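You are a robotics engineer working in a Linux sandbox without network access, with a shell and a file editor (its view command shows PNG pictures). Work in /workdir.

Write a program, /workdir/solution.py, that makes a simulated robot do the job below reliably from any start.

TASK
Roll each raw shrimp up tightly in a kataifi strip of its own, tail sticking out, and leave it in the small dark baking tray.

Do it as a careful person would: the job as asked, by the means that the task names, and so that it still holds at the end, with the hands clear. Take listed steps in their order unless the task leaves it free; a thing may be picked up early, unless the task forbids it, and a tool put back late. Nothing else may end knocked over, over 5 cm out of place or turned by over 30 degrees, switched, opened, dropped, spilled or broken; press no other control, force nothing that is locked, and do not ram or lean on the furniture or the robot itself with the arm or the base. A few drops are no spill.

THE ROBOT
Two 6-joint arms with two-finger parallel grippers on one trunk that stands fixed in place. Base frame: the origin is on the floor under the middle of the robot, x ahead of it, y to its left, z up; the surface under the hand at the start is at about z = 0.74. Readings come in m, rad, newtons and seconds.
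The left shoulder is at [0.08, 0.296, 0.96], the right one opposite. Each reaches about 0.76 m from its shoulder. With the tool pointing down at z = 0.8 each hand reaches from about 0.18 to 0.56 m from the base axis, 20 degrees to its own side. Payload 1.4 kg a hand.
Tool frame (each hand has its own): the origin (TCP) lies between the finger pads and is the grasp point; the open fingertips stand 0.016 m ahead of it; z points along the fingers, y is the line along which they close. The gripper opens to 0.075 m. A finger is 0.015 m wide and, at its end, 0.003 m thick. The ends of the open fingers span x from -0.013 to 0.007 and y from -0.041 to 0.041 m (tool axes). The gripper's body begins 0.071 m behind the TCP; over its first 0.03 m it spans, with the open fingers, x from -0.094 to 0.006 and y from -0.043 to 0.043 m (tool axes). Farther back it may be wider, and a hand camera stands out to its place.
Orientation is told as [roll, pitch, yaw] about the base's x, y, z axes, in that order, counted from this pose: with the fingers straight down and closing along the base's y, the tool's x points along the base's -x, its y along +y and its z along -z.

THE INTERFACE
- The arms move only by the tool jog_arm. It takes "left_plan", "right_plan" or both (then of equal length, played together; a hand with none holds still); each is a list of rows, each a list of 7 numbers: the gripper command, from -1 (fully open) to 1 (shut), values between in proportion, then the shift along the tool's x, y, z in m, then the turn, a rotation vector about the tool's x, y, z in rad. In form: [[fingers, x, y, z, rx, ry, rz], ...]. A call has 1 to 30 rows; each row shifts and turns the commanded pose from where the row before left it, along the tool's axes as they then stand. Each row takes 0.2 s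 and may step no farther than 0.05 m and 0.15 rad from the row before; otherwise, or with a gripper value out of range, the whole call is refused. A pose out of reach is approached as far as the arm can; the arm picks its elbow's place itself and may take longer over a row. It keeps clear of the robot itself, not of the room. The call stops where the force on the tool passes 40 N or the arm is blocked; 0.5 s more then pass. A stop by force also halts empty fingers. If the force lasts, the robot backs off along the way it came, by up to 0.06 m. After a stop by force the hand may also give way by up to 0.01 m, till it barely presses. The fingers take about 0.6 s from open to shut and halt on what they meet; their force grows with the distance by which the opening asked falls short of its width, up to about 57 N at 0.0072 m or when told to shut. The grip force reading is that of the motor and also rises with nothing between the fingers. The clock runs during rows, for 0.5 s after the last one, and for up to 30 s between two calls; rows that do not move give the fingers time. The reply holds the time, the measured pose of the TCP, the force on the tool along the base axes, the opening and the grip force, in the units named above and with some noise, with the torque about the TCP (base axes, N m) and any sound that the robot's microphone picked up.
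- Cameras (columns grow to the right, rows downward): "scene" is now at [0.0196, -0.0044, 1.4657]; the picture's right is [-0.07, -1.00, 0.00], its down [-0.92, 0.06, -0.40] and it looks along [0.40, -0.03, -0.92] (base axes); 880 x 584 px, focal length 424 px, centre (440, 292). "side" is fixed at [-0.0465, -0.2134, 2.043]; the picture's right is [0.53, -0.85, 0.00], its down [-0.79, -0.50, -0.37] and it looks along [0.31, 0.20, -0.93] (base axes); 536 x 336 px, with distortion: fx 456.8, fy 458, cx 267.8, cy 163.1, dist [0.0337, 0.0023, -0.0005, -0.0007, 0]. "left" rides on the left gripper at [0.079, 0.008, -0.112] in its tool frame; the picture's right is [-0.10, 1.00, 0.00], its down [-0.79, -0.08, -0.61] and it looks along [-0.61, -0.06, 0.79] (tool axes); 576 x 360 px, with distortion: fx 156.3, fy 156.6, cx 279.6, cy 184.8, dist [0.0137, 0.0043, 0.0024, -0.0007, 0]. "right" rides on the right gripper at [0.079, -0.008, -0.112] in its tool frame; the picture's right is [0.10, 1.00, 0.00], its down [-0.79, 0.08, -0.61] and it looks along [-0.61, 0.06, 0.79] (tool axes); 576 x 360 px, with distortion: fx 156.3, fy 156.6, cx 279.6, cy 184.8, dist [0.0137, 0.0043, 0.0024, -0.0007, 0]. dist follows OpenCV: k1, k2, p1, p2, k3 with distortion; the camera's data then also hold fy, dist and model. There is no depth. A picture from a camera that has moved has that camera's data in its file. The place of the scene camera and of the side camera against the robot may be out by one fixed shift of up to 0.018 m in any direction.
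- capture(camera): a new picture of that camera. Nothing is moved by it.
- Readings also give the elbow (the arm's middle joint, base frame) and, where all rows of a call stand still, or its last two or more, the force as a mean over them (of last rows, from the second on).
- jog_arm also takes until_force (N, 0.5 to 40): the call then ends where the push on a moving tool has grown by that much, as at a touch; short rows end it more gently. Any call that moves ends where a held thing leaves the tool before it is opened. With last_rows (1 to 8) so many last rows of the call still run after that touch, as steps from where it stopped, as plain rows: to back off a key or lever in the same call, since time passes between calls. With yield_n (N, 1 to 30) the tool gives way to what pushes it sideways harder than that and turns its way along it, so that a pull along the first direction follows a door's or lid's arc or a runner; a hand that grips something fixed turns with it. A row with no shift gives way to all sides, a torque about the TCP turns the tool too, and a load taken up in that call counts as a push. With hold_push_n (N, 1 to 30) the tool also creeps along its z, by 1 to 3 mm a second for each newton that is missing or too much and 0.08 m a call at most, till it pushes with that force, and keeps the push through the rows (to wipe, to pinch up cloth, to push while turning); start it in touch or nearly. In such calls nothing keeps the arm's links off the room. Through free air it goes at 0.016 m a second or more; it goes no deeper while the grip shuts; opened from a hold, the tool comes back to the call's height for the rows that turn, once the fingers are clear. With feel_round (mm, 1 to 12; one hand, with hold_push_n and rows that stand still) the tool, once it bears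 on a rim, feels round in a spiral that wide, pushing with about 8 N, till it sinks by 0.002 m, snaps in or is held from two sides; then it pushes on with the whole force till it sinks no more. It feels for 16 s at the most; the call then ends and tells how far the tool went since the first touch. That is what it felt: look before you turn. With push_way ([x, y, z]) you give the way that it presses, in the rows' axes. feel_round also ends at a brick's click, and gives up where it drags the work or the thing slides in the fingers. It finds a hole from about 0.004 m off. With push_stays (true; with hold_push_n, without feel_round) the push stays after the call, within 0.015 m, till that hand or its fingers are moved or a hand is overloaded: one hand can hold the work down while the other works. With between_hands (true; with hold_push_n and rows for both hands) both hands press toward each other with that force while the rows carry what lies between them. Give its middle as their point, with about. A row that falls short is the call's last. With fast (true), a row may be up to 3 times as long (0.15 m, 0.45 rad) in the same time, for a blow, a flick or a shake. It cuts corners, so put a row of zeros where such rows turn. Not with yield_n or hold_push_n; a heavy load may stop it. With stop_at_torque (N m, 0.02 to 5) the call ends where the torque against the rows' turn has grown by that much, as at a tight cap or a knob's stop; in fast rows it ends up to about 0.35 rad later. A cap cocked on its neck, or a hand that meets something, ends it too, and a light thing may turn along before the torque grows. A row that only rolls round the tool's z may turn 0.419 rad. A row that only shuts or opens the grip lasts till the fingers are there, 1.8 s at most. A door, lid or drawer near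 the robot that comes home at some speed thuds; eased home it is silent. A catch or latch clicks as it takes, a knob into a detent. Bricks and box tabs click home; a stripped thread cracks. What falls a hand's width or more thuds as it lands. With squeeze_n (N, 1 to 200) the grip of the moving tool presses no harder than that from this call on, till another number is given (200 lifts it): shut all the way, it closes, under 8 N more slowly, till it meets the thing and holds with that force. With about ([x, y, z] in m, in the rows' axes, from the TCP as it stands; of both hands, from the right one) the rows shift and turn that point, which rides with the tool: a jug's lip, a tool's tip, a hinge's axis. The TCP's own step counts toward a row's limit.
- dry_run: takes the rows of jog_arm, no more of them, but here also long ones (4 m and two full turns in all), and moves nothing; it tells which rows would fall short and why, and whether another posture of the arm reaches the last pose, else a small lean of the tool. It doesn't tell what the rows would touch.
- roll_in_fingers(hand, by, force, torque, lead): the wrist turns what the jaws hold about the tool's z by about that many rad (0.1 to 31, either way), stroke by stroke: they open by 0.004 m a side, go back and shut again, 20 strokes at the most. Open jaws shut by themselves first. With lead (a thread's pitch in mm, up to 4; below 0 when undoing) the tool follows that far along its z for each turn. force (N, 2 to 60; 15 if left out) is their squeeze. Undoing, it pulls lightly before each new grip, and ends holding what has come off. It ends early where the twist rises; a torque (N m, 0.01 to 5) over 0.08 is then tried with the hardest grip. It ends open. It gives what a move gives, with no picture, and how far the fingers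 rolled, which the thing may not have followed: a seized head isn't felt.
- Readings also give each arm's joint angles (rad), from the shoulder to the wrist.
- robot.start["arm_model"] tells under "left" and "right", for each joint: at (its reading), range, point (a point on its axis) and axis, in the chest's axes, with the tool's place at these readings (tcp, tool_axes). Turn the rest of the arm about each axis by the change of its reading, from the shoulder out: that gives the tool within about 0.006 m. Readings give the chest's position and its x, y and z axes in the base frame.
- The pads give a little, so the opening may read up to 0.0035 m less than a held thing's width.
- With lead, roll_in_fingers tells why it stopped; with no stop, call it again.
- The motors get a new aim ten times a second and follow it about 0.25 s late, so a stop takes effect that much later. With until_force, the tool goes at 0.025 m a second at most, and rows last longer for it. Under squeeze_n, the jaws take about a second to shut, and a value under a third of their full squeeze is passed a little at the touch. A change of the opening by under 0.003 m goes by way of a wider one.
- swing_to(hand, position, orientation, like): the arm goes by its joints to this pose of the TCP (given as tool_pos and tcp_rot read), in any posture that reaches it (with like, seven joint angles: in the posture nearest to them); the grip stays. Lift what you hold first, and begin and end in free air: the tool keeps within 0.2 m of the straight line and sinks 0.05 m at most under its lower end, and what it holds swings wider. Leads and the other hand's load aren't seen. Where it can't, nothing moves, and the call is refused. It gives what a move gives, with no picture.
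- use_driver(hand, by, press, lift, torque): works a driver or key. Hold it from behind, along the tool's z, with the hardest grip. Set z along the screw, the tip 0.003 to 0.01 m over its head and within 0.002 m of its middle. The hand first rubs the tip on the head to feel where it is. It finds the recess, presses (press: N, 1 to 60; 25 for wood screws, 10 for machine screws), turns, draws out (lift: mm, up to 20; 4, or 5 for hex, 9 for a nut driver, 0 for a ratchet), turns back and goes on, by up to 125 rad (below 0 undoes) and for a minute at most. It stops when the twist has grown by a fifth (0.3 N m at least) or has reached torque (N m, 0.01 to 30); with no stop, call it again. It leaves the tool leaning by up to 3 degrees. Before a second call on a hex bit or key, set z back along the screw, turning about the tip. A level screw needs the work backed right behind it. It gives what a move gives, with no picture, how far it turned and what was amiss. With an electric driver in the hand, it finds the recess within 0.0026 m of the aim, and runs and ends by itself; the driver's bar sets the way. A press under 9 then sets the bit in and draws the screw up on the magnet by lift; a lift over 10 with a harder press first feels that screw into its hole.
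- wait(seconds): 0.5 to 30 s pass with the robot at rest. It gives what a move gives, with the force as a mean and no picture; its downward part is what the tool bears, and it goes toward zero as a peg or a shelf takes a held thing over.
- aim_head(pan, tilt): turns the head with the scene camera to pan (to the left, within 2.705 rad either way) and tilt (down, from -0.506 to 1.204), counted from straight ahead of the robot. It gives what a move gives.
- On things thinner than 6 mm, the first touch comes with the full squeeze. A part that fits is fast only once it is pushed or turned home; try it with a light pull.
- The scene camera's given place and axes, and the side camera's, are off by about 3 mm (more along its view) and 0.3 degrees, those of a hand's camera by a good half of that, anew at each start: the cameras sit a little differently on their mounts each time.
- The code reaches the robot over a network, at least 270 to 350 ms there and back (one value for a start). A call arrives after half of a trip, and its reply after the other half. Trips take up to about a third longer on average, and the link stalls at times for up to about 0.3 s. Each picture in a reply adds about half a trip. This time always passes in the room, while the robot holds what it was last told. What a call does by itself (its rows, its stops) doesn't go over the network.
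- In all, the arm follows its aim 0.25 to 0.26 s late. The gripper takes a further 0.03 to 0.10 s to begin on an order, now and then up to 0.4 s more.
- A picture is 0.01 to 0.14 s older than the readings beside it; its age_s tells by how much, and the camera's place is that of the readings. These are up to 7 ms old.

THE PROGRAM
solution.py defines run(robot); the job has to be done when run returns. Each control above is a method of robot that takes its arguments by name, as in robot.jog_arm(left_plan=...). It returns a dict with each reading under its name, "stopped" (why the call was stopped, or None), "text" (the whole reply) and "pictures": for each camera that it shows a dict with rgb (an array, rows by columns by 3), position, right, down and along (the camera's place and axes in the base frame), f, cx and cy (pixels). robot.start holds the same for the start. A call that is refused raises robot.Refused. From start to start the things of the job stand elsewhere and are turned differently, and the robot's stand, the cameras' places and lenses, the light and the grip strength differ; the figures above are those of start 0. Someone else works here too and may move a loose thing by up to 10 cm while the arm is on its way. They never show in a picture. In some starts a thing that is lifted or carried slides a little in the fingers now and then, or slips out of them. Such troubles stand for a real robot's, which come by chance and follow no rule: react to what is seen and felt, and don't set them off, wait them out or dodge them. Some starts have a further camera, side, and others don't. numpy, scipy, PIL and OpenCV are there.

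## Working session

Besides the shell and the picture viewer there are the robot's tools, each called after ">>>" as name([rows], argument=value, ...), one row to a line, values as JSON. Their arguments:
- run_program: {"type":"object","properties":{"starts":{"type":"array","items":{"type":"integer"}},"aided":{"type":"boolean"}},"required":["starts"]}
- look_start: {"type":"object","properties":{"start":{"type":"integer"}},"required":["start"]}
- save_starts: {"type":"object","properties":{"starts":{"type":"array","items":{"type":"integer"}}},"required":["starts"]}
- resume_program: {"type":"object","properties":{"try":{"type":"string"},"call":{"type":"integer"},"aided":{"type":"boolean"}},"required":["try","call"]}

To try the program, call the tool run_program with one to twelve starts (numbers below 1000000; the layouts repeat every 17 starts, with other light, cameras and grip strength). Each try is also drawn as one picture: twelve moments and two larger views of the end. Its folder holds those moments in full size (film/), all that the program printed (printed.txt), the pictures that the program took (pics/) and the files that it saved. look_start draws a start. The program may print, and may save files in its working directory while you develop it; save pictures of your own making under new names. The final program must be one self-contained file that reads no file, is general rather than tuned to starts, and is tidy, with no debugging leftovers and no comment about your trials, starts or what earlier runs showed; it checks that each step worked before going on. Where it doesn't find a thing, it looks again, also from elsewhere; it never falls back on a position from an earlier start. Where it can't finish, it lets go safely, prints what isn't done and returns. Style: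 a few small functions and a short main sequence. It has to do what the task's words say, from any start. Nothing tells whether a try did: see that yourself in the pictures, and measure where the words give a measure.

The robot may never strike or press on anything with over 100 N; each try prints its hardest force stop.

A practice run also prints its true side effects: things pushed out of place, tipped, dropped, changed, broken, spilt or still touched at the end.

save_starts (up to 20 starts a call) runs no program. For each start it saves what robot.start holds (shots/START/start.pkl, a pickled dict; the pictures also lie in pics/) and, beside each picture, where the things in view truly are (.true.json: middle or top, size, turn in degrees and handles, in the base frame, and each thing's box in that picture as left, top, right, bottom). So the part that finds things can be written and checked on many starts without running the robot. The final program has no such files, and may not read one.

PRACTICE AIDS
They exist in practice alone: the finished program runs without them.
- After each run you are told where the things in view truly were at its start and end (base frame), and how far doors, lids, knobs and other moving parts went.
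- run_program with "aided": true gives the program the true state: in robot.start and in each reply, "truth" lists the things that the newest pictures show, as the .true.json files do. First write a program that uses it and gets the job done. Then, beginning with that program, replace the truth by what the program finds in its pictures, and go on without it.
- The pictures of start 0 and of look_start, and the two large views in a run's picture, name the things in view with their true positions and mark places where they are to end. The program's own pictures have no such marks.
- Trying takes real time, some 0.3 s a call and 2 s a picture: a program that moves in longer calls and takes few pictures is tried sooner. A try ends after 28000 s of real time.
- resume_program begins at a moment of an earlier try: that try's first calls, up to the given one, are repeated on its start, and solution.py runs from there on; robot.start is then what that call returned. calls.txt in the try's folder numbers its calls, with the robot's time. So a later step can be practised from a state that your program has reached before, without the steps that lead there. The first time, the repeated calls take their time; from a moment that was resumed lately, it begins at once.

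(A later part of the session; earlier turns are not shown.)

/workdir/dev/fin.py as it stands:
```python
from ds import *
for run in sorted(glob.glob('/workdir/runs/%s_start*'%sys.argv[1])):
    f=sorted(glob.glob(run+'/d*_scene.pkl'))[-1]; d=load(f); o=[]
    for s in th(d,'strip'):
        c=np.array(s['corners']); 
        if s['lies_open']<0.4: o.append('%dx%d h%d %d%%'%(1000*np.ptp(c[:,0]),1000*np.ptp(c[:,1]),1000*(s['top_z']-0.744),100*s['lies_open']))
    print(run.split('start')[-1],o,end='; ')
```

>>> run_program(starts=[69,70,73,74,75,76,77,79,80,81,83,68], aided=true)

```text
start 69: the program ran to its end; ended at 704 s after 376 calls; force stops 0; side effects: none; picture: runs/052_start69/film.png
truly, at the start (base frame, m): small dark baking tray top [0.49, -0.285, 0.744], turned -90.0 degrees; buttered kataifi strip middle [0.483, 0.05, 0.763], its own corners [[0.368, 0.068, 0.761], [0.368, 0.028, 0.761], [0.599, 0.034, 0.763], [0.598, 0.07, 0.763]], 100% lying open; buttered kataifi strip middle [0.484, -0.08, 0.763], its own corners [[0.368, -0.062, 0.761], [0.371, -0.099, 0.761], [0.598, -0.097, 0.763], [0.6, -0.058, 0.763]], 100% lying open; straightened raw shrimp middle [0.324, 0.179, 0.75], turned -88.0 degrees; straightened raw shrimp middle [0.537, 0.289, 0.755], turned -134.0 degrees; pastry board middle [0.515, -0.015, 0.751], turned -89.0 degrees; blue shrimp dish middle [0.536, 0.257, 0.746], turned -112.0 degrees; small dark baking tray middle [0.49, -0.285, 0.747], turned -90.0 degrees
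truly, at the end (base frame, m): small dark baking tray top [0.488, -0.29, 0.744], turned -89.0 degrees; buttered kataifi strip middle [0.507, -0.228, 0.76], its own corners [[0.485, -0.22, 0.745], [0.524, -0.227, 0.745], [0.519, -0.23, 0.771], [0.486, -0.219, 0.772]], 23% lying open; buttered kataifi strip middle [0.427, -0.355, 0.76], its own corners [[0.442, -0.338, 0.745], [0.405, -0.34, 0.745], [0.399, -0.362, 0.766], [0.434, -0.367, 0.764]], 21% lying open; straightened raw shrimp middle [0.451, -0.354, 0.76], turned 174.0 degrees; straightened raw shrimp middle [0.525, -0.232, 0.76], turned 180.0 degrees; small dark baking tray middle [0.488, -0.29, 0.747], turned -89.0 degrees; blue shrimp dish middle [0.536, 0.257, 0.746], turned -112.0 degrees

start 70: the program ran to its end; ended at 869 s after 452 calls; force stops 0; side effects: none; picture: runs/052_start70/film.png
truly, at the start (base frame, m): small dark baking tray top [0.49, -0.385, 0.744], turned -90.0 degrees; buttered kataifi strip middle [0.463, -0.051, 0.763], its own corners [[0.349, -0.026, 0.761], [0.347, -0.066, 0.761], [0.577, -0.074, 0.763], [0.579, -0.038, 0.763]], 100% lying open; buttered kataifi strip middle [0.457, -0.181, 0.763], its own corners [[0.342, -0.156, 0.761], [0.342, -0.194, 0.761], [0.569, -0.205, 0.763], [0.573, -0.166, 0.763]], 100% lying open; straightened raw shrimp middle [0.664, 0.167, 0.75], turned -136.0 degrees; straightened raw shrimp middle [0.418, 0.185, 0.755], turned 17.0 degrees; blue shrimp dish middle [0.434, 0.151, 0.746], turned -98.0 degrees; pastry board middle [0.491, -0.117, 0.751], turned -93.0 degrees; small dark baking tray middle [0.49, -0.385, 0.747], turned -90.0 degrees
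truly, at the end (base frame, m): small dark baking tray top [0.483, -0.38, 0.744], turned -85.0 degrees; buttered kataifi strip middle [0.5, -0.372, 0.756], its own corners [[0.446, -0.374, 0.751], [0.478, -0.395, 0.747], [0.561, -0.358, 0.746], [0.546, -0.37, 0.772]], 39% lying open; buttered kataifi strip middle [0.425, -0.453, 0.76], its own corners [[0.45, -0.436, 0.745], [0.413, -0.442, 0.745], [0.395, -0.467, 0.763], [0.435, -0.462, 0.767]], 23% lying open; straightened raw shrimp middle [0.433, -0.449, 0.765], turned -171.0 degrees; straightened raw shrimp middle [0.528, -0.395, 0.754], turned -31.0 degrees; blue shrimp dish middle [0.434, 0.151, 0.746], turned -98.0 degrees; small dark baking tray middle [0.483, -0.38, 0.747], turned -85.0 degrees

start 73: the program ran to its end; ended at 705 s after 367 calls; force stops 0; side effects: none; picture: runs/052_start73/film.png
truly, at the start (base frame, m): small dark baking tray top [0.44, -0.335, 0.744], turned -90.0 degrees; buttered kataifi strip middle [0.381, 0.023, 0.763], its own corners [[0.271, 0.061, 0.761], [0.264, 0.022, 0.761], [0.492, -0.013, 0.763], [0.498, 0.023, 0.763]], 100% lying open; buttered kataifi strip middle [0.36, -0.105, 0.763], its own corners [[0.249, -0.067, 0.761], [0.245, -0.104, 0.761], [0.469, -0.142, 0.763], [0.477, -0.104, 0.763]], 100% lying open; straightened raw shrimp middle [0.41, 0.221, 0.755], turned -42.0 degrees; straightened raw shrimp middle [0.53, 0.255, 0.75], turned 73.0 degrees; blue shrimp dish middle [0.367, 0.244, 0.746], turned -90.0 degrees; pastry board middle [0.401, -0.046, 0.751], turned -100.0 degrees; small dark baking tray middle [0.44, -0.335, 0.747], turned -90.0 degrees; recipe leaflet middle [0.713, 0.026, 0.873], turned -89.0 degrees
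truly, at the end (base frame, m): small dark baking tray top [0.439, -0.34, 0.744], turned -89.0 degrees; buttered kataifi strip middle [0.478, -0.276, 0.76], its own corners [[0.457, -0.293, 0.745], [0.497, -0.293, 0.747], [0.505, -0.269, 0.768], [0.475, -0.271, 0.75]], 25% lying open; buttered kataifi strip middle [0.375, -0.405, 0.761], its own corners [[0.396, -0.39, 0.745], [0.359, -0.391, 0.745], [0.352, -0.412, 0.772], [0.388, -0.413, 0.769]], 21% lying open; straightened raw shrimp middle [0.456, -0.278, 0.763], turned -2.0 degrees; straightened raw shrimp middle [0.392, -0.401, 0.761], turned -178.0 degrees; blue shrimp dish middle [0.367, 0.244, 0.746], turned -90.0 degrees; small dark baking tray middle [0.439, -0.34, 0.747], turned -89.0 degrees; pastry board middle [0.401, -0.046, 0.751], turned -100.0 degrees; sealed dough carton middle [0.7, -0.428, 0.765], turned -94.0 degrees

start 74: the program ran to its end; ended at 864 s after 433 calls; force stops 0; side effects: none; picture: runs/052_start74/film.png
truly, at the start (base frame, m): small dark baking tray top [0.44, -0.335, 0.744], turned -90.0 degrees; buttered kataifi strip middle [0.383, -0.012, 0.763], its own corners [[0.268, 0.004, 0.761], [0.269, -0.036, 0.761], [0.499, -0.025, 0.763], [0.498, 0.011, 0.763]], 100% lying open; buttered kataifi strip middle [0.388, -0.141, 0.763], its own corners [[0.271, -0.127, 0.761], [0.275, -0.164, 0.761], [0.502, -0.156, 0.763], [0.503, -0.117, 0.763]], 100% lying open; straightened raw shrimp middle [0.428, 0.214, 0.755], turned 86.0 degrees; straightened raw shrimp middle [0.466, 0.187, 0.755], turned -100.0 degrees; pastry board middle [0.417, -0.076, 0.751], turned -88.0 degrees; blue shrimp dish middle [0.402, 0.21, 0.746], turned -97.0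 degrees; small dark baking tray middle [0.44, -0.335, 0.747], turned -90.0 degrees; recipe leaflet middle [0.697, 0.074, 0.873], turned -87.0 degrees
truly, at the end (base frame, m): small dark baking tray top [0.44, -0.336, 0.744], turned -89.0 degrees; buttered kataifi strip middle [0.482, -0.268, 0.761], its own corners [[0.466, -0.286, 0.745], [0.507, -0.285, 0.746], [0.517, -0.275, 0.753], [0.484, -0.282, 0.754]], 26% lying open; buttered kataifi strip middle [0.378, -0.4, 0.76], its own corners [[0.401, -0.382, 0.746], [0.364, -0.381, 0.745], [0.348, -0.408, 0.767], [0.383, -0.41, 0.767]], 23% lying open; straightened raw shrimp middle [0.4, -0.398, 0.76], turned 178.0 degrees; straightened raw shrimp middle [0.467, -0.267, 0.76], turned -4.0 degrees; blue shrimp dish middle [0.398, 0.211, 0.746], turned -98.0 degrees; small dark baking tray middle [0.44, -0.336, 0.747], turned -89.0 degrees; pastry board middle [0.417, -0.076, 0.751], turned -88.0 degrees; sealed dough carton middle [0.7, -0.428, 0.765], turned -94.0 degrees

start 75: the program ran to its end; ended at 717 s after 382 calls; force stops 0; side effects: none; picture: runs/052_start75/film.png
truly, at the start (base frame, m): small dark baking tray top [0.49, -0.385, 0.744], turned -90.0 degrees; buttered kataifi strip middle [0.439, -0.016, 0.763], its own corners [[0.325, 0.013, 0.761], [0.322, -0.027, 0.761], [0.552, -0.042, 0.763], [0.555, -0.006, 0.763]], 100% lying open; buttered kataifi strip middle [0.428, -0.145, 0.763], its own corners [[0.314, -0.117, 0.761], [0.314, -0.154, 0.761], [0.54, -0.172, 0.763], [0.545, -0.134, 0.763]], 100% lying open; straightened raw shrimp middle [0.498, 0.246, 0.756], turned -158.0 degrees; straightened raw shrimp middle [0.368, 0.177, 0.75], turned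 135.0 degrees; pastry board middle [0.464, -0.083, 0.751], turned -95.0 degrees; blue shrimp dish middle [0.529, 0.192, 0.746], turned -85.0 degrees; small dark baking tray middle [0.49, -0.385, 0.747], turned -90.0 degrees
truly, at the end (base frame, m): small dark baking tray top [0.489, -0.394, 0.744], turned -89.0 degrees; buttered kataifi strip middle [0.49, -0.331, 0.76], its own corners [[0.449, -0.335, 0.745], [0.489, -0.34, 0.745], [0.52, -0.326, 0.768], [0.486, -0.321, 0.766]], 28% lying open; buttered kataifi strip middle [0.455, -0.46, 0.76], its own corners [[0.48, -0.444, 0.745], [0.443, -0.448, 0.746], [0.436, -0.468, 0.769], [0.472, -0.469, 0.765]], 22% lying open; straightened raw shrimp middle [0.516, -0.33, 0.758], turned -170.0 degrees; straightened raw shrimp middle [0.434, -0.46, 0.762], turned 10.0 degrees; small dark baking tray middle [0.489, -0.394, 0.747], turned -89.0 degrees; blue shrimp dish middle [0.529, 0.192, 0.746], turned -85.0 degrees; pastry board middle [0.464, -0.083, 0.751], turned -95.0 degrees

start 76: the program ran to its end; ended at 726 s after 389 calls; force stops 0; side effects: none; picture: runs/052_start76/film.png
truly, at the start (base frame, m): small dark baking tray top [0.39, -0.335, 0.744], turned -90.0 degrees; buttered kataifi strip middle [0.368, -0.009, 0.763], its own corners [[0.252, 0.006, 0.761], [0.253, -0.034, 0.761], [0.484, -0.023, 0.763], [0.483, 0.013, 0.763]], 100% lying open; buttered kataifi strip middle [0.372, -0.139, 0.763], its own corners [[0.256, -0.125, 0.761], [0.259, -0.162, 0.761], [0.487, -0.154, 0.763], [0.487, -0.115, 0.763]], 100% lying open; straightened raw shrimp middle [0.335, 0.216, 0.755], turned 37.0 degrees; straightened raw shrimp middle [0.461, 0.174, 0.75],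 turned -122.0 degrees; blue shrimp dish middle [0.314, 0.199, 0.746], turned -84.0 degrees; pastry board middle [0.401, -0.073, 0.751], turned -88.0 degrees; small dark baking tray middle [0.39, -0.335, 0.747], turned -90.0 degrees; recipe leaflet middle [0.656, -0.032, 0.873], turned -88.0 degrees
truly, at the end (base frame, m): small dark baking tray top [0.39, -0.336, 0.744], turned -90.0 degrees; buttered kataifi strip middle [0.43, -0.274, 0.759], its own corners [[0.396, -0.292, 0.745], [0.436, -0.298, 0.745], [0.461, -0.264, 0.765], [0.425, -0.268, 0.769]], 28% lying open; buttered kataifi strip middle [0.324, -0.401, 0.76], its own corners [[0.346, -0.386, 0.746], [0.309, -0.386, 0.745], [0.299, -0.41, 0.768], [0.334, -0.412, 0.763]], 22% lying open; straightened raw shrimp middle [0.419, -0.278, 0.761], turned 1.0 degrees; straightened raw shrimp middle [0.343, -0.397, 0.76], turned -178.0 degrees; small dark baking tray middle [0.39, -0.336, 0.747], turned -90.0 degrees; blue shrimp dish middle [0.314, 0.199, 0.746], turned -84.0 degrees; sealed dough carton middle [0.65, -0.428, 0.765], turned -94.0 degrees; pastry board middle [0.401, -0.073, 0.751], turned -88.0 degrees

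start 77: the program ran to its end; ended at 743 s after 380 calls; force stops 0; side effects: none; picture: runs/052_start77/film.png
truly, at the start (base frame, m): small dark baking tray top [0.39, -0.335, 0.744], turned -90.0 degrees; buttered kataifi strip middle [0.373, -0.002, 0.763], its own corners [[0.257, 0.017, 0.761], [0.257, -0.024, 0.761], [0.488, -0.018, 0.763], [0.488, 0.018, 0.763]], 100% lying open; buttered kataifi strip middle [0.374, -0.132, 0.763], its own corners [[0.258, -0.114, 0.761], [0.26, -0.151, 0.761], [0.487, -0.149, 0.763], [0.489, -0.11, 0.763]], 100% lying open; straightened raw shrimp middle [0.265, 0.213, 0.75], turned 89.0 degrees; straightened raw shrimp middle [0.537, 0.231, 0.75], turned 84.0 degrees; blue shrimp dish middle [0.39, 0.22, 0.746], turned -90.0 degrees; pastry board middle [0.404, -0.067, 0.751], turned -90.0 degrees; small dark baking tray middle [0.39, -0.335, 0.747], turned -90.0 degrees; recipe leaflet middle [0.656, -0.063, 0.873], turned -91.0 degrees
truly, at the end (base frame, m): small dark baking tray top [0.388, -0.343, 0.744], turned -88.0 degrees; buttered kataifi strip middle [0.433, -0.279, 0.76], its own corners [[0.411, -0.294, 0.745], [0.451, -0.296, 0.745], [0.456, -0.276, 0.753], [0.421, -0.272, 0.753]], 19% lying open; buttered kataifi strip middle [0.346, -0.411, 0.761], its own corners [[0.378, -0.43, 0.762], [0.341, -0.435, 0.763], [0.323, -0.413, 0.772], [0.362, -0.411, 0.77]], 28% lying open; straightened raw shrimp middle [0.412, -0.279, 0.763], turned 0.0 degrees; straightened raw shrimp middle [0.319, -0.41, 0.76], turned -3.0 degrees; small dark baking tray middle [0.388, -0.343, 0.747], turned -88.0 degrees; blue shrimp dish middle [0.39, 0.22, 0.746], turned -90.0 degrees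; sealed dough carton middle [0.65, -0.428, 0.765], turned -94.0 degrees; pastry board middle [0.404, -0.067, 0.751], turned -90.0 degrees

start 79: the program ran to its end; ended at 893 s after 457 calls; force stops 0; side effects: none; picture: runs/052_start79/film.png
truly, at the start (base frame, m): small dark baking tray top [0.44, -0.335, 0.744], turned -90.0 degrees; buttered kataifi strip middle [0.388, -0.001, 0.763], its own corners [[0.272, -0.003, 0.761], [0.279, -0.042, 0.761], [0.505, 0.002, 0.763], [0.499, 0.038, 0.763]], 100% lying open; buttered kataifi strip middle [0.411, -0.129, 0.763], its own corners [[0.294, -0.131, 0.761], [0.303, -0.167, 0.761], [0.526, -0.127, 0.763], [0.522, -0.089, 0.763]], 100% lying open; straightened raw shrimp middle [0.29, 0.175, 0.75], turned -66.0 degrees; straightened raw shrimp middle [0.424, 0.272, 0.755], turned 19.0 degrees; blue shrimp dish middle [0.443, 0.225, 0.746], turned -90.0 degrees; pastry board middle [0.43, -0.06, 0.751], turned -80.0 degrees; small dark baking tray middle [0.44, -0.335, 0.747], turned -90.0 degrees; recipe leaflet middle [0.71, -0.05, 0.873], turned -91.0 degrees
truly, at the end (base frame, m): small dark baking tray top [0.439, -0.34, 0.744], turned -90.0 degrees; buttered kataifi strip middle [0.478, -0.279, 0.761], its own corners [[0.457, -0.297, 0.747], [0.497, -0.3, 0.746], [0.498, -0.287, 0.776], [0.462, -0.282, 0.775]], 23% lying open; buttered kataifi strip middle [0.405, -0.406, 0.761], its own corners [[0.435, -0.395, 0.747], [0.397, -0.396, 0.745], [0.387, -0.414, 0.771], [0.412, -0.415, 0.753]], 24% lying open; straightened raw shrimp middle [0.378, -0.406, 0.762], turned 8.0 degrees; straightened raw shrimp middle [0.455, -0.274, 0.76], turned -2.0 degrees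; small dark baking tray middle [0.439, -0.34, 0.747], turned -90.0 degrees; blue shrimp dish middle [0.443, 0.225, 0.746], turned -90.0 degrees; pastry board middle [0.43, -0.06, 0.751], turned -80.0 degrees

start 80: the program ran to its end; ended at 788 s after 416 calls; force stops 0; side effects: none; picture: runs/052_start80/film.png
truly, at the start (base frame, m): small dark baking tray top [0.44, -0.185, 0.744], turned -90.0 degrees; buttered kataifi strip middle [0.413, 0.173, 0.763], its own corners [[0.298, 0.193, 0.761], [0.297, 0.153, 0.761], [0.528, 0.155, 0.763], [0.529, 0.191, 0.763]], 100% lying open; buttered kataifi strip middle [0.412, 0.043, 0.763], its own corners [[0.296, 0.063, 0.761], [0.298, 0.026, 0.761], [0.525, 0.023, 0.763], [0.528, 0.062, 0.763]], 100% lying open; straightened raw shrimp middle [0.524, 0.391, 0.75], turned -124.0 degrees; straightened raw shrimp middle [0.39, 0.378, 0.755], turned -96.0 degrees; blue shrimp dish middle [0.356, 0.381, 0.746], turned -92.0 degrees; pastry board middle [0.443, 0.108, 0.751], turned -91.0 degrees; small dark baking tray middle [0.44, -0.185, 0.747], turned -90.0 degrees; recipe leaflet middle [0.704, 0.091, 0.873], turned -90.0 degrees
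truly, at the end (base frame, m): small dark baking tray top [0.438, -0.19, 0.744], turned -90.0 degrees; buttered kataifi strip middle [0.453, -0.125, 0.761], its own corners [[0.43, -0.136, 0.745], [0.47, -0.138, 0.745], [0.467, -0.118, 0.77], [0.434, -0.114, 0.762]], 22% lying open; buttered kataifi strip middle [0.403, -0.255, 0.761], its own corners [[0.426, -0.243, 0.745], [0.389, -0.245, 0.745], [0.389, -0.258, 0.771], [0.428, -0.262, 0.773]], 22% lying open; straightened raw shrimp middle [0.474, -0.125, 0.762], turned -173.0 degrees; straightened raw shrimp middle [0.382, -0.252, 0.762], turned -1.0 degrees; blue shrimp dish middle [0.356, 0.381, 0.746], turned -92.0 degrees; small dark baking tray middle [0.438, -0.19, 0.747], turned -90.0 degrees; pastry board middle [0.443, 0.108, 0.751], turned -91.0 degrees

start 81: the program ran to its end; ended at 674 s after 366 calls; force stops 0; side effects: none; picture: runs/052_start81/film.png
truly, at the start (base frame, m): small dark baking tray top [0.39, -0.185, 0.744], turned -90.0 degrees; buttered kataifi strip middle [0.36, 0.178, 0.763], its own corners [[0.245, 0.201, 0.761], [0.244, 0.161, 0.761], [0.475, 0.157, 0.763], [0.476, 0.192, 0.763]], 100% lying open; buttered kataifi strip middle [0.355, 0.048, 0.763], its own corners [[0.24, 0.071, 0.761], [0.241, 0.034, 0.761], [0.468, 0.025, 0.763], [0.472, 0.064, 0.763]], 100% lying open; straightened raw shrimp middle [0.335, 0.368, 0.756], turned -42.0 degrees; straightened raw shrimp middle [0.426, 0.38, 0.755], turned -85.0 degrees; blue shrimp dish middle [0.392, 0.376, 0.746], turned -81.0 degrees; pastry board middle [0.388, 0.112, 0.751], turned -92.0 degrees; small dark baking tray middle [0.39, -0.185, 0.747], turned -90.0 degrees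; recipe leaflet middle [0.65, 0.107, 0.873], turned -88.0 degrees
truly, at the end (base frame, m): small dark baking tray top [0.385, -0.197, 0.744], turned -87.0 degrees; buttered kataifi strip middle [0.422, -0.137, 0.761], its own corners [[0.408, -0.146, 0.745], [0.448, -0.142, 0.745], [0.435, -0.127, 0.764], [0.404, -0.132, 0.75]], 19% lying open; buttered kataifi strip middle [0.322, -0.267, 0.762], its own corners [[0.339, -0.26, 0.745], [0.302, -0.26, 0.745], [0.302, -0.268, 0.774], [0.341, -0.265, 0.772]], 18% lying open; straightened raw shrimp middle [0.345, -0.265, 0.76], turned 178.0 degrees; straightened raw shrimp middle [0.399, -0.138, 0.764], turned -2.0 degrees; blue shrimp dish middle [0.392, 0.376, 0.746], turned -81.0 degrees; small dark baking tray middle [0.385, -0.197, 0.747], turned -87.0 degrees; sealed dough carton middle [0.65, -0.278, 0.765], turned -94.0 degrees; pastry board middle [0.388, 0.112, 0.751], turned -92.0 degrees

start 83: the program ran to its end; ended at 765 s after 409 calls; force stops 0; side effects: none; picture: runs/052_start83/film.png
truly, at the start (base frame, m): small dark baking tray top [0.49, -0.285, 0.744], turned -90.0 degrees; buttered kataifi strip middle [0.424, 0.05, 0.763], its own corners [[0.308, 0.066, 0.761], [0.309, 0.026, 0.761], [0.54, 0.036, 0.763], [0.539, 0.072, 0.763]], 100% lying open; buttered kataifi strip middle [0.427, -0.08, 0.763], its own corners [[0.311, -0.064, 0.761], [0.314, -0.101, 0.761], [0.541, -0.095, 0.763], [0.543, -0.056, 0.763]], 100% lying open; straightened raw shrimp middle [0.409, 0.26, 0.755], turned 48.0 degrees; straightened raw shrimp middle [0.615, 0.235, 0.75], turned 66.0 degrees; blue shrimp dish middle [0.437, 0.282, 0.746], turned -107.0 degrees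; pastry board middle [0.457, -0.014, 0.751], turned -88.0 degrees; small dark baking tray middle [0.49, -0.285, 0.747], turned -90.0 degrees
truly, at the end (base frame, m): small dark baking tray top [0.489, -0.291, 0.744], turned -90.0 degrees; buttered kataifi strip middle [0.531, -0.228, 0.76], its own corners [[0.507, -0.246, 0.745], [0.546, -0.252, 0.749], [0.548, -0.219, 0.768], [0.517, -0.216, 0.755]], 22% lying open; buttered kataifi strip middle [0.424, -0.352, 0.761], its own corners [[0.44, -0.364, 0.745], [0.404, -0.363, 0.745], [0.403, -0.341, 0.771], [0.441, -0.343, 0.765]], 22% lying open; straightened raw shrimp middle [0.509, -0.231, 0.762], turned 1.0 degrees; straightened raw shrimp middle [0.438, -0.35, 0.758], turned 174.0 degrees; blue shrimp dish middle [0.437, 0.282, 0.746], turned -107.0 degrees; small dark baking tray middle [0.489, -0.291, 0.747], turned -90.0 degrees; pastry board middle [0.456, -0.014, 0.751], turned -88.0 degrees

start 68: the program ran to its end; ended at 711 s after 374 calls; force stops 0; side effects: none; picture: runs/052_start68/film.png
truly, at the start (base frame, m): small dark baking tray top [0.34, -0.235, 0.744], turned -90.0 degrees; buttered kataifi strip middle [0.333, 0.093, 0.763], its own corners [[0.219, 0.114, 0.761], [0.218, 0.074, 0.761], [0.449, 0.074, 0.763], [0.449, 0.109, 0.763]], 100% lying open; buttered kataifi strip middle [0.331, -0.037, 0.763], its own corners [[0.216, -0.017, 0.761], [0.217, -0.054, 0.761], [0.445, -0.058, 0.763], [0.448, -0.019, 0.763]], 100% lying open; straightened raw shrimp middle [0.297, 0.328, 0.755], turned -34.0 degrees; straightened raw shrimp middle [0.473, 0.328, 0.75], turned -76.0 degrees; pastry board middle [0.363, 0.027, 0.751], turned -91.0 degrees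; blue shrimp dish middle [0.289, 0.304, 0.746], turned -83.0 degrees; small dark baking tray middle [0.34, -0.235, 0.747], turned -90.0 degrees; recipe leaflet middle [0.612, 0.05, 0.873], turned -89.0 degrees
truly, at the end (base frame, m): small dark baking tray top [0.34, -0.237, 0.744], turned -90.0 degrees; buttered kataifi strip middle [0.38, -0.182, 0.76], its own corners [[0.358, -0.187, 0.745], [0.397, -0.195, 0.746], [0.4, -0.177, 0.767], [0.369, -0.167, 0.758]], 24% lying open; buttered kataifi strip middle [0.295, -0.305, 0.761], its own corners [[0.305, -0.294, 0.745], [0.268, -0.299, 0.745], [0.276, -0.313, 0.774], [0.311, -0.312, 0.769]], 23% lying open; straightened raw shrimp middle [0.324, -0.3, 0.759], turned -177.0 degrees; straightened raw shrimp middle [0.362, -0.184, 0.761], turned -7.0 degrees; blue shrimp dish middle [0.289, 0.304, 0.746], turned -83.0 degrees; small dark baking tray middle [0.34, -0.237, 0.747], turned -90.0 degrees; sealed dough carton middle [0.6, -0.328, 0.765], turned -94.0 degrees; pastry board middle [0.363, 0.027, 0.751], turned -91.0 degrees
```

```bash
cd /workdir; python3 dev/brief.py 052 | cut -c1-1500; cd dev; python3 fin.py 052
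```

```text
68 cycles:12 p wr a197 r33 L160 fo a269 r20 L162 pi27 a272 r12 L156 ov a338 r16 L145 le a324 r10 L145 [324 L145/150 g17 k20 o12] [471 L115/118 g20 k17 o9] [580 L85/86 g17 k21 o19] [705 L49/53 g17 k28 o16] [863 L6/20 g21 k28 o16] p wr a195 r29 L161 fo a270 r23 L161 pi26 a281 r15 L158 ov a286 r19 L149 le a273 r20 L152 pi25 a283 r16 L143 ov a341 r17 L136 le a303 r14 L140 [303 L140/147 g15 k29 o-3] [462 L101/104 g28 k33 o-7] [503 L92/94 g25 k32 o-7] [635 L55/53 g26 k38 o-1] [739 L27/31 g19 k41 o-7] [816 L4/18 g35 k43 o-5] [858 L5/19 g21 k30 o16]
69 cycles:12 p wr a188 r30 L155 fo a262 r21 L156 pi26 a254 r13 L152 ov a317 r14 L144 le a308 r15 L148 [308 L148/154 g17 k20 o-10] [431 L122/125 g19 k19 o-10] [554 L89/92 g18 k23 o6] [697 L49/54 g19 k29 o7] [832 L13/21 g23 k30 o8] p wr a202 r23 L158 fo a242 r16 L157 pi25 a246 r14 L154 ov a257 r13 L165 le a254 r14 L167 pi25 a277 r16 L159 ov a325 r15 L138 le a308 r14 L146 [308 L146/148 g16 k22 o-24] [446 L113/117 g21 k25 o-25] [570 L77/83 g22 k31 o-15] [678 L46/53 g19 k37 o-3] [867 L-8/19 g27 k41 o-0] [832 L13/20 g24 k30 o8]
70 cycles:12 p p wr a212 r31 L124 fo a229 r20 L126 pi25 a230 r16 L125 ov a303 r16 L128 le a281 r16 L151 [281 L151/164 g16 k23 o-22] [335 L142/150 g15 k21 o-27] [450 L110/117 g20 k27 o-30] [587 L76/83 g22 k28 o-21] [686 L51/55 g18 k30 o-20] [810 L11/20 g20 k38 o-20] p p wr a202 r28 L135 fo a238 r14 L135 pi24 a241 r11 L134 ov a208 r20 L159 le a258 r9 L138 pi24 a256 r10 L135 ov a313 r10 L137 le a320 r9 L142 [321 L143/111 g20 k23 o-56] STOP right  2  the held thing left the tool MISSED 10 [w-14 315 L111/122 g37 k56 o-23] [393 L85/91 g16 k65 o-25] [440 L69/83 g17 k70 o-39] MISSED 0 [441 L23/59 g58 k116 o-27] MISSED 5 [460 L5/47 g78 k129 o-54] MISSED 16 [460 L-7/29 g79 k141 o-66] MISSED 9 [454 L-14/40 g68 k150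 o-80] MISSED 5 NONE roll 68 [457 L-30/18 g54 k165 o-83] [w+6 450 L12/20 g19 k125 o-21]
73 cycles:12 p p wr a195 r31 L162 fo a269 r19 L162 pi25 a285 r16 L159 ov a333 r16 L141 le a305 r12 L151 [305 L151/161 g16 k18 o-8] [435 L121/126 g23 k19 o-6] [552 L91/97 g19 k22 o-1] [739 L45/49 g25 k23 o-6] [851 L11/19 g24 k26 o-6] p wr a191 r30 L159 fo a245 r21 L159 pi26 a248 r13 L158 ov a243 r13 L165 le a206 r16 L172 pi24 a213 r16 L168 ov a275 r16 L151 le a265 r17 L153 [265 L153/165 g19 k24 o-20] [359 L133/135 g17 k25 o-4] [526 L95/101 g19 k24 o7] [645 L56/57 g20 k35 o-0] [785 L14/16 g24 k41 o1] [851 L11/18 g24 k26 o-7]
74 cycles:12 p0(w23.5) p wr a216 r31 L151 fo a270 r15 L151 pi25 a276 r14 L150 ov a327 r15 L144 le a302 r13 L150 [302 L150/159 g15 k20 o-16] [452 L119/124 g21 k17 o-8] [553 L93/99 g17 k19 o-0] [689 L55/61 g19 k25 o-2] [842 L16/22 g26 k24 o-3] p p p wr a178 r28 L153 fo a232 r23 L155 pi25 a224 r17 L152 ov a221 r18 L160 le a219 r17 L163 pi25 a222 r18 L159 ov a277 r19 L142 le a274 r21 L148 [274 L148/156 g18 k27 o-34] [337 L130/138 g18 k33 o-15] [440 L100/106 g29 k39 o5] [538 L70/81 g18 k46 o10] [630 L40/45 g22 k54 o-3] [646 L26/30 g18 k64 o-1] [663 L17/28 g18 k69 o-0] [841 L16/21 g25 k24 o-3]
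75 cycles:12 p p wr a205 r32 L92 fo a278 r17 L92 pi25 a283 r16 L91 ov a341 r16 L134 le a327 r13 L149 [327 L149/159 g17 k16 o3] [465 L116/121 g27 k17 o4] [576 L85/90 g18 k22 o8] [694 L52/58 g19 k27 o9] [834 L10/21 g23 k32 o9] p wr a196 r30 L95 fo a270 r15 L94 pi25 a285 r18 L90 ov a289 r16 L161 le a284 r17 L164 pi25 a284 r17 L160 ov a343 r19 L144 le a295 r13 L150 [w-11 294 L150/175 g15 k21 o6] [w+8 484 L108/158 g20 k21 o32] [669 L60/64 g21 k25 o21] [853 L2/22 g25 k35 o27] [832 L10/22 g23 k33 o9]
76 cycles:12 p p wr a201 r27 L163 fo a254 r17 L164 pi26 a251 r14 L164 ov a315 r14 L146 le a302 r14 L150 [302 L150/156 g17 k20 o-11] [463 L118/119 g21 k16 o-2] [581 L85/86 g22 k21 o2] NONE roll 26 NONE roll 28 NONE roll 30 [708 L49/55 g20 k27 o-6] [835 L12/22 g22 k30 o-6] p wr a210 r27 L162 fo a266 r14 L162 pi25 a270 r11 L162 ov a259 r10 L164 le a277 r12 L168 pi25 a277 r12 L162 ov a342 r14 L152 le a326 r11 L152 [326 L152/158 g16 k13 o-20] [478 L121/120 g20 k9 o-34] [564 L96/96 g20 k14 o-15] [706 L59/59 g17 k17 o-19] [837 L17/21 g27 k24 o-24] [833 L12/20 g23 k30 o-6]
77 cycles:12 p p wr a210 r23 L161 fo a239 r15 L161 pi26 a244 r10 L160 ov a295 r9 L141 le a301 r14 L142 [301 L142/150 g16 k28 o-20] [314 L131/128 g17 k36 o-11] [w-6 434 L107/109 g17 k34 o-2] [565 L72/76 g17 k38 o13] [698 L34/42 g19 k44 o11] [825 L-7/25 g24 k51 o14] [900 L-21/28 g18 k45 o19] p wr a190 r27 L165 fo a227 r16 L165 pi24 a229 r13 L164 ov a229 r12 L161 le a220 r16 L168 pi25 a223 r13 L162 ov a286 r13 L134 le a296 r14 L150 [296 L150/153 g22 k21 o-5] [313 L136/138 g17 k31 o-2] [466 L90/96 g36 k43 o3] [580 L55/56 g22 k51 o-1] [746 L16/17 g23 k50 o-2] [895 L-22/28 g19 k47 o21]
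79 cycles:12 p p p wr a188 r28 L157 fo a239 r15 L157 pi26 a232 r12 L156 ov a286 r11 L145 le a287 r13 L148 [287 L148/159 g16 k25 o-10] [467 L106/113 g22 k27 o1] [619 L68/73 g18 k29 o20] [748 L29/38 g21 k36 o16] [815 L7/21 g22 k40 o18] p p p wr a176 r28 L152 fo a168 r27 L155 pi23 a156 r20 L149 ov a158 r19 L153 le a156 r18 L159 pi23 a150 r18 L148 ov a210 r17 L131 le a267 r28 L142 [267 L142/147 g22 k35 o-8] [269 L137/135 g15 k39 o-4] [274 L127/130 g16 k48 o-1] [275 L115/119 g18 k60 o15] [361 L82/86 g27 k76 o-1] [474 L54/62 g21 k77 o3] [572 L24/22 g20 k84 o2] [810 L8/21 g22 k40 o18]
80 cycles:12 p p p wr a205 r35 L127 fo a294 r15 L126 pi25 a301 r13 L124 ov a352 r13 L144 le a324 r13 L154 [324 L154/166 g15 k11 o-7] [435 L125/131 g22 k15 o-1] [585 L86/94 g20 k19 o5] [707 L55/62 g18 k21 o5] [864 L8/19 g23 k26 o3] p wr a206 r30 L143 fo a258 r17 L143 pi24 a257 r14 L138 ov a258 r15 L156 le a253 r14 L160 pi25 a272 r14 L151 ov a320 r16 L151 le a301 r14 L152 [301 L152/170 g16 k18 o-4] [460 L116/163 g23 k18 o-1] [588 L79/168 g21 k25 o-6] [709 L49/54 g19 k27 o-1] [829 L9/21 g23 k34 o4] [863 L8/21 g23 k26 o4]
81 cycles:12 p wr a196 r33 L162 fo a281 r15 L162 pi25 a281 r13 L155 ov a328 r14 L151 le a298 r14 L157 [298 L157/168 g15 k13 o-4] [468 L116/121 g23 k16 o5] [619 L80/83 g18 k17 o10] [w-4 803 L32/38 g20 k18 o2] [891 L3/19 g21 k23 o3] p wr a204 r27 L162 fo a281 r16 L163 pi25 a285 r14 L158 ov a286 r15 L123 le a280 r14 L133 pi25 a282 r12 L124 ov a332 r14 L135 le a301 r12 L153 [301 L153/157 g15 k17 o-4] [331 L142/143 g15 k22 o-1] [328 L129/135 g18 k35 o12] [488 L84/89 g36 k44 o10] [635 L45/41 g23 k48 o8] [635 L44/42 g27 k49 o7] [773 L6/14 g29 k53 o8] [891 L4/18 g21 k22 o4]
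83 cycles:12 p p wr a216 r33 L85 fo a270 r21 L86 pi25 a289 r15 L82 ov a347 r16 L138 le a320 r13 L151 [320 L151/168 g16 k15 o-17] [433 L126/134 g22 k15 o-11] [566 L93/103 g20 k16 o-13] [676 L63/70 g20 k20 o-3] [850 L16/25 g30 k22 o-6] [930 L-16/18 g29 k32 o-6] p wr a196 r29 L88 fo a276 r15 L89 pi26 a282 r14 L86 ov a289 r14 L161 le a280 r14 L164 pi25 a280 r15 L157 ov a342 r14 L144 le a326 r11 L148 [326 L148/160 g15 k17 o-6] [458 L117/122 g24 k18 o-2] [557 L90/97 g19 k21 o4] [684 L57/61 g18 k24 o3] [808 L18/24 g25 k31 o-4] [930 L-16/17 g28 k32 o-6]
68 ['49x41 h37 24%', '46x33 h38 23%']; 69 ['42x38 h35 23%', '51x33 h34 21%']; 70 ['105x46 h33 39%', '59x31 h34 23%']; 73 ['48x32 h34 25%', '42x33 h35 21%']; 74 ['61x38 h39 26%', '52x34 h34 23%']; 75 ['70x33 h36 28%', '48x31 h34 22%']; 76 ['65x35 h33 28%', '46x33 h34 22%']; 77 ['44x35 h38 19%', '60x40 h35 28%']; 79 ['39x39 h36 23%', '54x27 h35 24%']; 80 ['40x36 h36 22%', '42x35 h35 22%']; 81 ['39x33 h38 19%', '40x35 h35 18%']; 83 ['45x43 h35 22%', '42x37 h34 22%']; 
```

```bash
cd /workdir; cut -c1-150 runs/052_start70/log.txt | sed -n '4,100p' | grep -v "^  rode\|^z"; echo; cut -c1-150 runs/052_start79/log.txt | sed -n '4,200p' | grep -v "^  rode\|^  back\|^c "
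```

```text
draw right by 117 W1.9 [87. 30.  5.]
drawn [114.   1.]
lane [[11.0, 8.0, 1.0], [204.0, 7.0, -60.0]] t109
pick left [42. 10. 30.] floor -3.0 z14.2 w20.5 w20.5
pick right [ 0.  0. 10.] floor 1.0 z4.4 w20.5 w20.5
laid [68.  2.] w75 tip67,62 s78,14,13 y3 a80 r68 o-3 L126,-4,-60
again [ 4. -1.] -3.0
pinch floor -0.6
held right -5 5 over0 W2.9 w3 tip10,3 s77,9,13 y3 a83 r62 o-1 L126,-4,-60
wrapped 40 W2.1 S3 w2 tip83,40 s79,9,13 y2 a212 r31 o1 L124,-4,-60
folded w75 tip69,60 s77,9,13 y3 a229 r20 o6 L126,-4,-60
tray floor -0.3
carry right [-15.   0.   0.  42.  10.] floor 0.5
pinched w25 tip3,7 s12,14,12 y0 a230 r16 o2 L125,-10,-60
over w25 tip15,25 s14,17,29 y-3 a303 r16 o-1 L128,-16,24
down w25 tip-4,16 s-5,16,20 y-3 a304 r16 o-1 L149,-17,13
left w60 tip25,41 s-8,13,13 y3 a281 r16 o3 L151,-14,12
lean 0
c w+1 s4,-8 l164 r13.5 T g16 z13 a281 L151,12 i2 o-22 y-4
  back w24 tip18,16 s16,16,17 y-2 a32 r14 o0 L129,-24,5
c w-2 s5,-6 l150 r13.3 T g15 z14 a335 L142,4 i-0 o-27 y-2
  back w26 tip19,16 s17,22,18 y-2 a124 r11 o-0 L104,-26,5
c w+0 s10,-1 l117 r14.0 T g20 z15 a90 L110,4 i-1 o-30 y-3
  back w28 tip18,16 s17,21,16 y-4 a252 r13 o-2 L69,-22,5
c w+2 s7,-8 l83 r14.2 T g22 z15 a227 L76,4 i-2 o-21 y1
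  back w27 tip18,16 s16,25,20 y0 a6 r13 o-1 L39,-20,5
c w-1 s7,-5 l55 r14.7 T g18 z17 a326 L51,4 i-1 o-20 y1
  back w30 tip19,17 s21,27,19 y0 a137 r12 o-0 L-1,-18,1
c w+0 s6,-5 l20 r15.7 T g20 z21 a90 L11,1 i-1 o-20 y-4
t410
draw right by 117 W1.9 [87. 30.  5.]
drawn [114.   0.]
lane [[11.0, 8.0, 1.0], [210.0, 11.0, -54.0]] t446
pick left [15.  0. 10.] floor 0.5 z6.3 w20.7 STOP left stopped in row 7 (left hand): the held thing left the tool; the commanded pose is now the  []
w1.7
pick left [17.  0. 10.] floor 0.1 z4.6 w20.7 w20.7
laid [65.  1.] w75 tip70,63 s74,5,12 y4 a80 r65 o2 L136,4,-54
again [-6.  0.] -3.0
pinch floor 1.2
held right -5 5 over0 W2.3 w2 tip10,4 s76,9,12 y4 a82 r60 o2 L136,4,-54
wrapped 40 W1.9 S3 w2 tip74,38 s76,9,13 y3 a202 r28 o11 L135,4,-54
folded w75 tip63,60 s76,9,12 y3 a238 r14 o10 L135,4,-54
tray floor 0.1
carry left [ -5.   0. -35. -10.  25.] floor 0.2
pinched w24 tip5,6 s14,4,12 y0 a241 r11 o10 L134,-2,-54
over w24 tip15,24 s22,-3,18 y9 a208 r20 o5 L159,-20,18
down w22 tip4,15 s11,3,13 y-8 a257 r11 o17 L141,-86,-16
left w60 tip-6,50 s14,1,13 y3 a258 r9 o18 L138,-83,-17
carry right [-15. -15. -35.  42.  15.] floor 2.4
pinched w24 tip4,8 s12,-19,11 y0 a256 r10 o17 L135,-84,-19
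over w24 tip13,26 s25,-19,27 y0 a313 r10 o17 L137,-40,19
down w24 tip-7,18 s6,-19,20 y0 a317 r10 o17 L145,-40,14
left w60 tip23,45 s9,-19,13 y6 a320 r9 o18 L142,-39,14
lean 20
c w-0 s5,5 l111 r13.5 T g20 z13 a321 L143,14 i17 o-56 y-8
STOP right stopped in row 2 (right hand): the held thing left the tool; the commanded pose is now the []
MISSED 10
c w-14 s29,-16 l122 r13.5 T g37 z12 a315 L111,12 i30 o-23 y2
  back w25 tip16,19 s25,-16,18 y-9 a38 r13 o34 L81,-38,5
c w+3 s5,-25 l91 r13.6 T g16 z14 a33 L85,5 i34 o-25 y7
  back w23 tip16,15 s27,-19,20 y1 a85 r28 o27 L62,-39,5
c w-2 s-1,8 l83 r12.7 T g17 z21 a80 L69,6 i30 o-39 y-1
MISSED 0
c w-3 s22,-16 l59 r12.7 T g58 z13 a81 L23,5 i4 o-27 y35
MISSED 5
c w+1 s36,-35 l47 r12.7 T g78 z11 a100 L5,5 i-7 o-54 y30
MISSED 16
c w-1 s56,-51 l29 r12.7 T g79 z10 a100 L-7,4 i-5 o-66 y31
MISSED 9
c w+1 s50,-47 l40 r12.7 T g68 z11 a94 L-14,5 i-47 o-80 y34
MISSED 5
NONE roll 68
c w+1 s78,-63 l18 r12.7 T g54 z10 a97 L-30,5 i-15 o-83 y37
t854
check
lean 0
c w+6 s5,-3 l20 r16.5 T g19 z21 a90 L12,1 i-1 o-21 y-7

draw right by 93 W2.0 [100.  30.   5.]
drawn [88.  1.]
lane [[-4.0, -6.0, 1.0], [218.0, -3.0, -17.0]] t109
pick left [-65.   0.  15.] floor -5.0 z6.8 w20.5 STOP left stopped in row 7 (left hand): the held thing left the tool; the commanded pose is now the  
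w0.0
pick left [-65.   0.  15.] floor -5.1 z7.2 w20.8 w20.8
z-0.6 F6 s-2,7,12.0 n223 | z49.7 F-1 s-9,22,11.0 n224
laid [ 81. -14.] w74 tip72,61 s78,-26,11 y21 a83 r80 o16 L144,19,-17
pick right [-59.   0.  10.] floor -1.0 z3.8 w21.0 w21.0
z-1.0 F1 s5,2,17.0 n224 | z49.3 F-2 s4,2,13.0 n224
laid [64.  5.] w74 tip66,62 s60,2,13 y0 a80 r66 o-7 L158,-4,-17
again [-4.  2.] 3.0
pinch floor -1.4
held right -5 5 over0 W2.5 w2 tip10,2 s60,-1,13 y0 a83 r60 o-5 L158,-4,-17
wrapped 40 W2.0 S0 w2 tip75,38 s61,0,13 y0 a188 r28 o-1 L157,-5,-17
folded w74 tip63,60 s61,0,13 y0 a239 r15 o1 L157,-5,-17
tray floor -2.7
carry right [-15.   0.   0.  42.  10.] floor -0.4
pinched w26 tip4,9 s-3,-4,13 y-1 a232 r12 o2 L156,-4,-17
over w27 tip11,25 s24,-8,27 y-4 a286 r11 o2 L145,8,21
down w27 tip-6,17 s6,-10,19 y-4 a286 r12 o2 L150,9,10
left w60 tip24,40 s8,-9,17 y0 a287 r13 o2 L148,7,10
lean 0
t436
draw right by 70 W2.0 [100.  30.   5.]
drawn [67. -2.]
lane [[-5.0, -5.0, 1.0], [217.0, -5.0, -16.0]] t473
pick left [17.  0. 10.] floor 4.1 z5.9 w20.0 w20.0
z0.4 F8 s3,9,12.0 n223 | z49.1 F-2 s-5,26,10.0 n223
laid [ 73. -19.] w74 tip66,60 s68,-28,10 y6 a83 r73 o20 L150,20,-16
pick right [106.   0.  10.] floor -1.0 z5.5 w20.8 w20.8
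z0.5 F2 s2,8,17.0 n223 | z49.5 F-2 s-0,7,13.0 n223
laid [73.  0.] w75 tip73,62 s70,-3,13 y1 a81 r73 o0 L150,0,-16
pick right [103.   0.  10.] floor -1.0 z4.7 w21.0 w21.0
z-0.3 F1 s2,4,18.0 n223 | z50.8 F-1 s1,5,12.0 n223
laid [67. -1.] w75 tip69,62 s65,-5,12 y0 a81 r68 o1 L155,1,-16
again [ 4. -5.] -3.0
pinch floor -0.7
held left -5 5 over0 W2.0 w2 tip10,2 s62,-8,12 y0 a80 r63 o1 L155,1,-16
wrapped 40 W1.3 S0 w1 tip78,41 s66,-9,12 y-1 a176 r28 o-5 L152,2,-16
folded w74 tip66,60 s63,-8,13 y-1 a168 r27 o-2 L155,1,-16
tray floor -2.4
carry left [-15. -15. -35. -10.  10.] floor -0.6
pinched w23 tip3,9 s-1,-9,14 y1 a156 r20 o0 L149,2,-15
over w23 tip12,24 s6,-1,27 y0 a158 r19 o-2 L153,-1,2
down w23 tip3,9 s-4,0,13 y1 a156 r20 o-1 L158,-0,2
left w60 tip-6,46 s-4,1,13 y0 a156 r18 o-2 L159,-1,2
carry right [-15. -15.   0.  42.  10.] floor 2.5
pinched w23 tip5,8 s0,5,11 y2 a150 r18 o1 L148,0,-1
over w23 tip16,25 s14,7,28 y1 a210 r17 o2 L131,-1,21
down w23 tip-3,17 s-4,9,21 y1 a210 r17 o1 L144,-7,12
left w60 tip26,41 s-3,9,15 y0 a267 r28 o-0 L142,-8,11
lean 5
t878
check
lean 0
```

```bash
cd /workdir; for f in runs/052_start*; do grep -h "^held\|^wrapped\|^folded\|^pinch floor" $f/log.txt | awk -v s=${f##*start} '/^pinch/{p=$3} /^held/{h=$2" "$4" "$6" "$8" "$9" "$12" "$13} /^wrapped/{w=$3" "$4" "$6" "$7" "$8" "$9" "$10" "$11} /^folded/{print s, p, h, "|", w, "|", $4,$6,$7,$8,$9}'; done
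```

```text
68 -1.3 right 5 W1.9 tip12,3 s75,-15,12 r61 o10 | W1.9 S0 tip82,43 s77,-15,13 y-1 a197 r33 o13 | s75,-15,13 a269 r20 o12 L162,4,-1
68 -1.5 left 5 W2.2 tip10,2 s79,-5,13 r67 o0 | W1.9 S3 tip82,41 s79,-5,12 y1 a195 r29 o2 | s79,-4,12 a270 r23 o-2 L161,2,-1
69 -0.2 right 10 W1.9 tip9,4 s74,-1,13 r67 o3 | W0.9 S0 tip80,42 s75,-1,13 y1 a188 r30 o11 | s74,-1,13 a262 r21 o12 L156,4,-18
69 -1.5 left 10 W2.0 tip10,2 s74,2,13 r62 o3 | W1.9 S0 tip75,38 s74,1,13 y0 a202 r23 o2 | s75,2,13 a242 r16 o1 L157,4,-18
70 -0.6 right 5 W2.9 tip10,3 s77,9,13 r62 o-1 | W2.1 S3 tip83,40 s79,9,13 y2 a212 r31 o1 | s77,9,13 a229 r20 o6 L126,-4,-60
70 1.2 right 5 W2.3 tip10,4 s76,9,12 r60 o2 | W1.9 S3 tip74,38 s76,9,13 y3 a202 r28 o11 | s76,9,12 a238 r14 o10 L135,4,-54
73 -0.6 right 5 W3.4 tip11,3 s59,-3,13 r62 o-2 | W1.0 S0 tip81,40 s59,-3,13 y0 a195 r31 o-3 | s59,-3,13 a269 r19 o2 L162,-6,-1
73 1.1 right 25 W2.7 tip11,8 s63,-5,12 r68 o3 | W2.0 S0 tip82,41 s64,-4,13 y0 a191 r30 o5 | s64,-4,12 a245 r21 o7 L159,5,-1
74 -0.6 right 5 W2.2 tip9,3 s65,-9,12 r67 o5 | W1.9 S0 tip86,42 s65,-9,13 y1 a216 r31 o8 | s65,-9,12 a270 r15 o15 L151,5,-16
74 0.8 right 10 W1.7 tip9,5 s64,-4,13 r67 o0 | W0.4 S3 tip78,41 s65,-4,12 y0 a178 r28 o10 | s64,-4,13 a232 r23 o7 L155,3,-19
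75 -0.8 right 5 W2.2 tip9,2 s73,10,13 r60 o-3 | W2.2 S0 tip80,39 s73,10,13 y0 a205 r32 o-3 | s73,10,13 a278 r17 o-3 L92,-10,-88
75 -0.1 right 5 W2.2 tip10,4 s82,13,13 r66 o-3 | W1.9 S3 tip86,46 s82,13,13 y1 a196 r30 o3 | s83,13,13 a270 r15 o3 L94,-5,-79
76 -1.1 right 5 W2.2 tip11,3 s65,-4,13 r62 o3 | W2.0 S3 tip78,38 s66,-4,12 y4 a201 r27 o5 | s65,-4,13 a254 r17 o7 L164,3,-1
76 1.1 right 25 W1.7 tip9,7 s69,0,13 r63 o-3 | W1.7 S0 tip83,41 s70,0,13 y0 a210 r27 o2 | s70,0,13 a266 r14 o2 L162,-2,-1
77 -0.2 right 5 W2.4 tip8,3 s67,-9,13 r60 o-4 | W2.0 S0 tip74,37 s66,-9,13 y-4 a210 r23 o-1 | s66,-9,13 a239 r15 o-4 L161,-1,1
77 -0.4 left 20 W1.6 tip8,5 s69,-8,13 r61 o1 | W1.6 S0 tip75,37 s69,-9,12 y0 a190 r27 o-0 | s69,-8,13 a227 r16 o2 L165,4,-1
79 -1.4 right 5 W2.5 tip10,2 s60,-1,13 r60 o-5 | W2.0 S0 tip75,38 s61,0,13 y0 a188 r28 o-1 | s61,0,13 a239 r15 o1 L157,-5,-17
79 -0.7 left 5 W2.0 tip10,2 s62,-8,12 r63 o1 | W1.3 S0 tip78,41 s66,-9,12 y-1 a176 r28 o-5 | s63,-8,13 a168 r27 o-2 L155,1,-16
80 0.6 left 5 W1.5 tip9,5 s86,4,13 r70 o1 | W0.0 S0 tip85,45 s86,4,13 y0 a205 r35 o-3 | s86,4,13 a294 r15 o-6 L126,-2,-48
80 -1.2 left 5 W1.8 tip10,2 s77,9,12 r59 o-2 | W1.8 S0 tip77,38 s77,9,12 y1 a206 r30 o-4 | s77,9,12 a258 r17 o-3 L143,-2,-46
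81 2.2 left 20 W1.8 tip9,7 s72,-5,13 r62 o3 | W1.3 S0 tip80,40 s72,-5,12 y0 a196 r33 o1 | s72,-5,13 a281 r15 o3 L162,1,-1
81 -0.9 left 5 W2.0 tip9,2 s70,1,13 r64 o-0 | W1.8 S-3 tip80,40 s71,1,12 y0 a204 r27 o-4 | s70,1,12 a281 r16 o-3 L163,6,-1
83 -1.7 right 5 W1.9 tip10,2 s77,-3,13 r63 o-1 | W1.3 S0 tip82,40 s78,-3,13 y0 a216 r33 o-3 | s77,-3,13 a270 r21 o1 L86,-3,-93
83 -0.4 left 5 W1.5 tip10,3 s74,-7,12 r63 o5 | W1.3 S0 tip78,40 s75,-8,12 y0 a196 r29 o-1 | s74,-7,12 a276 r15 o0 L89,5,-91
```

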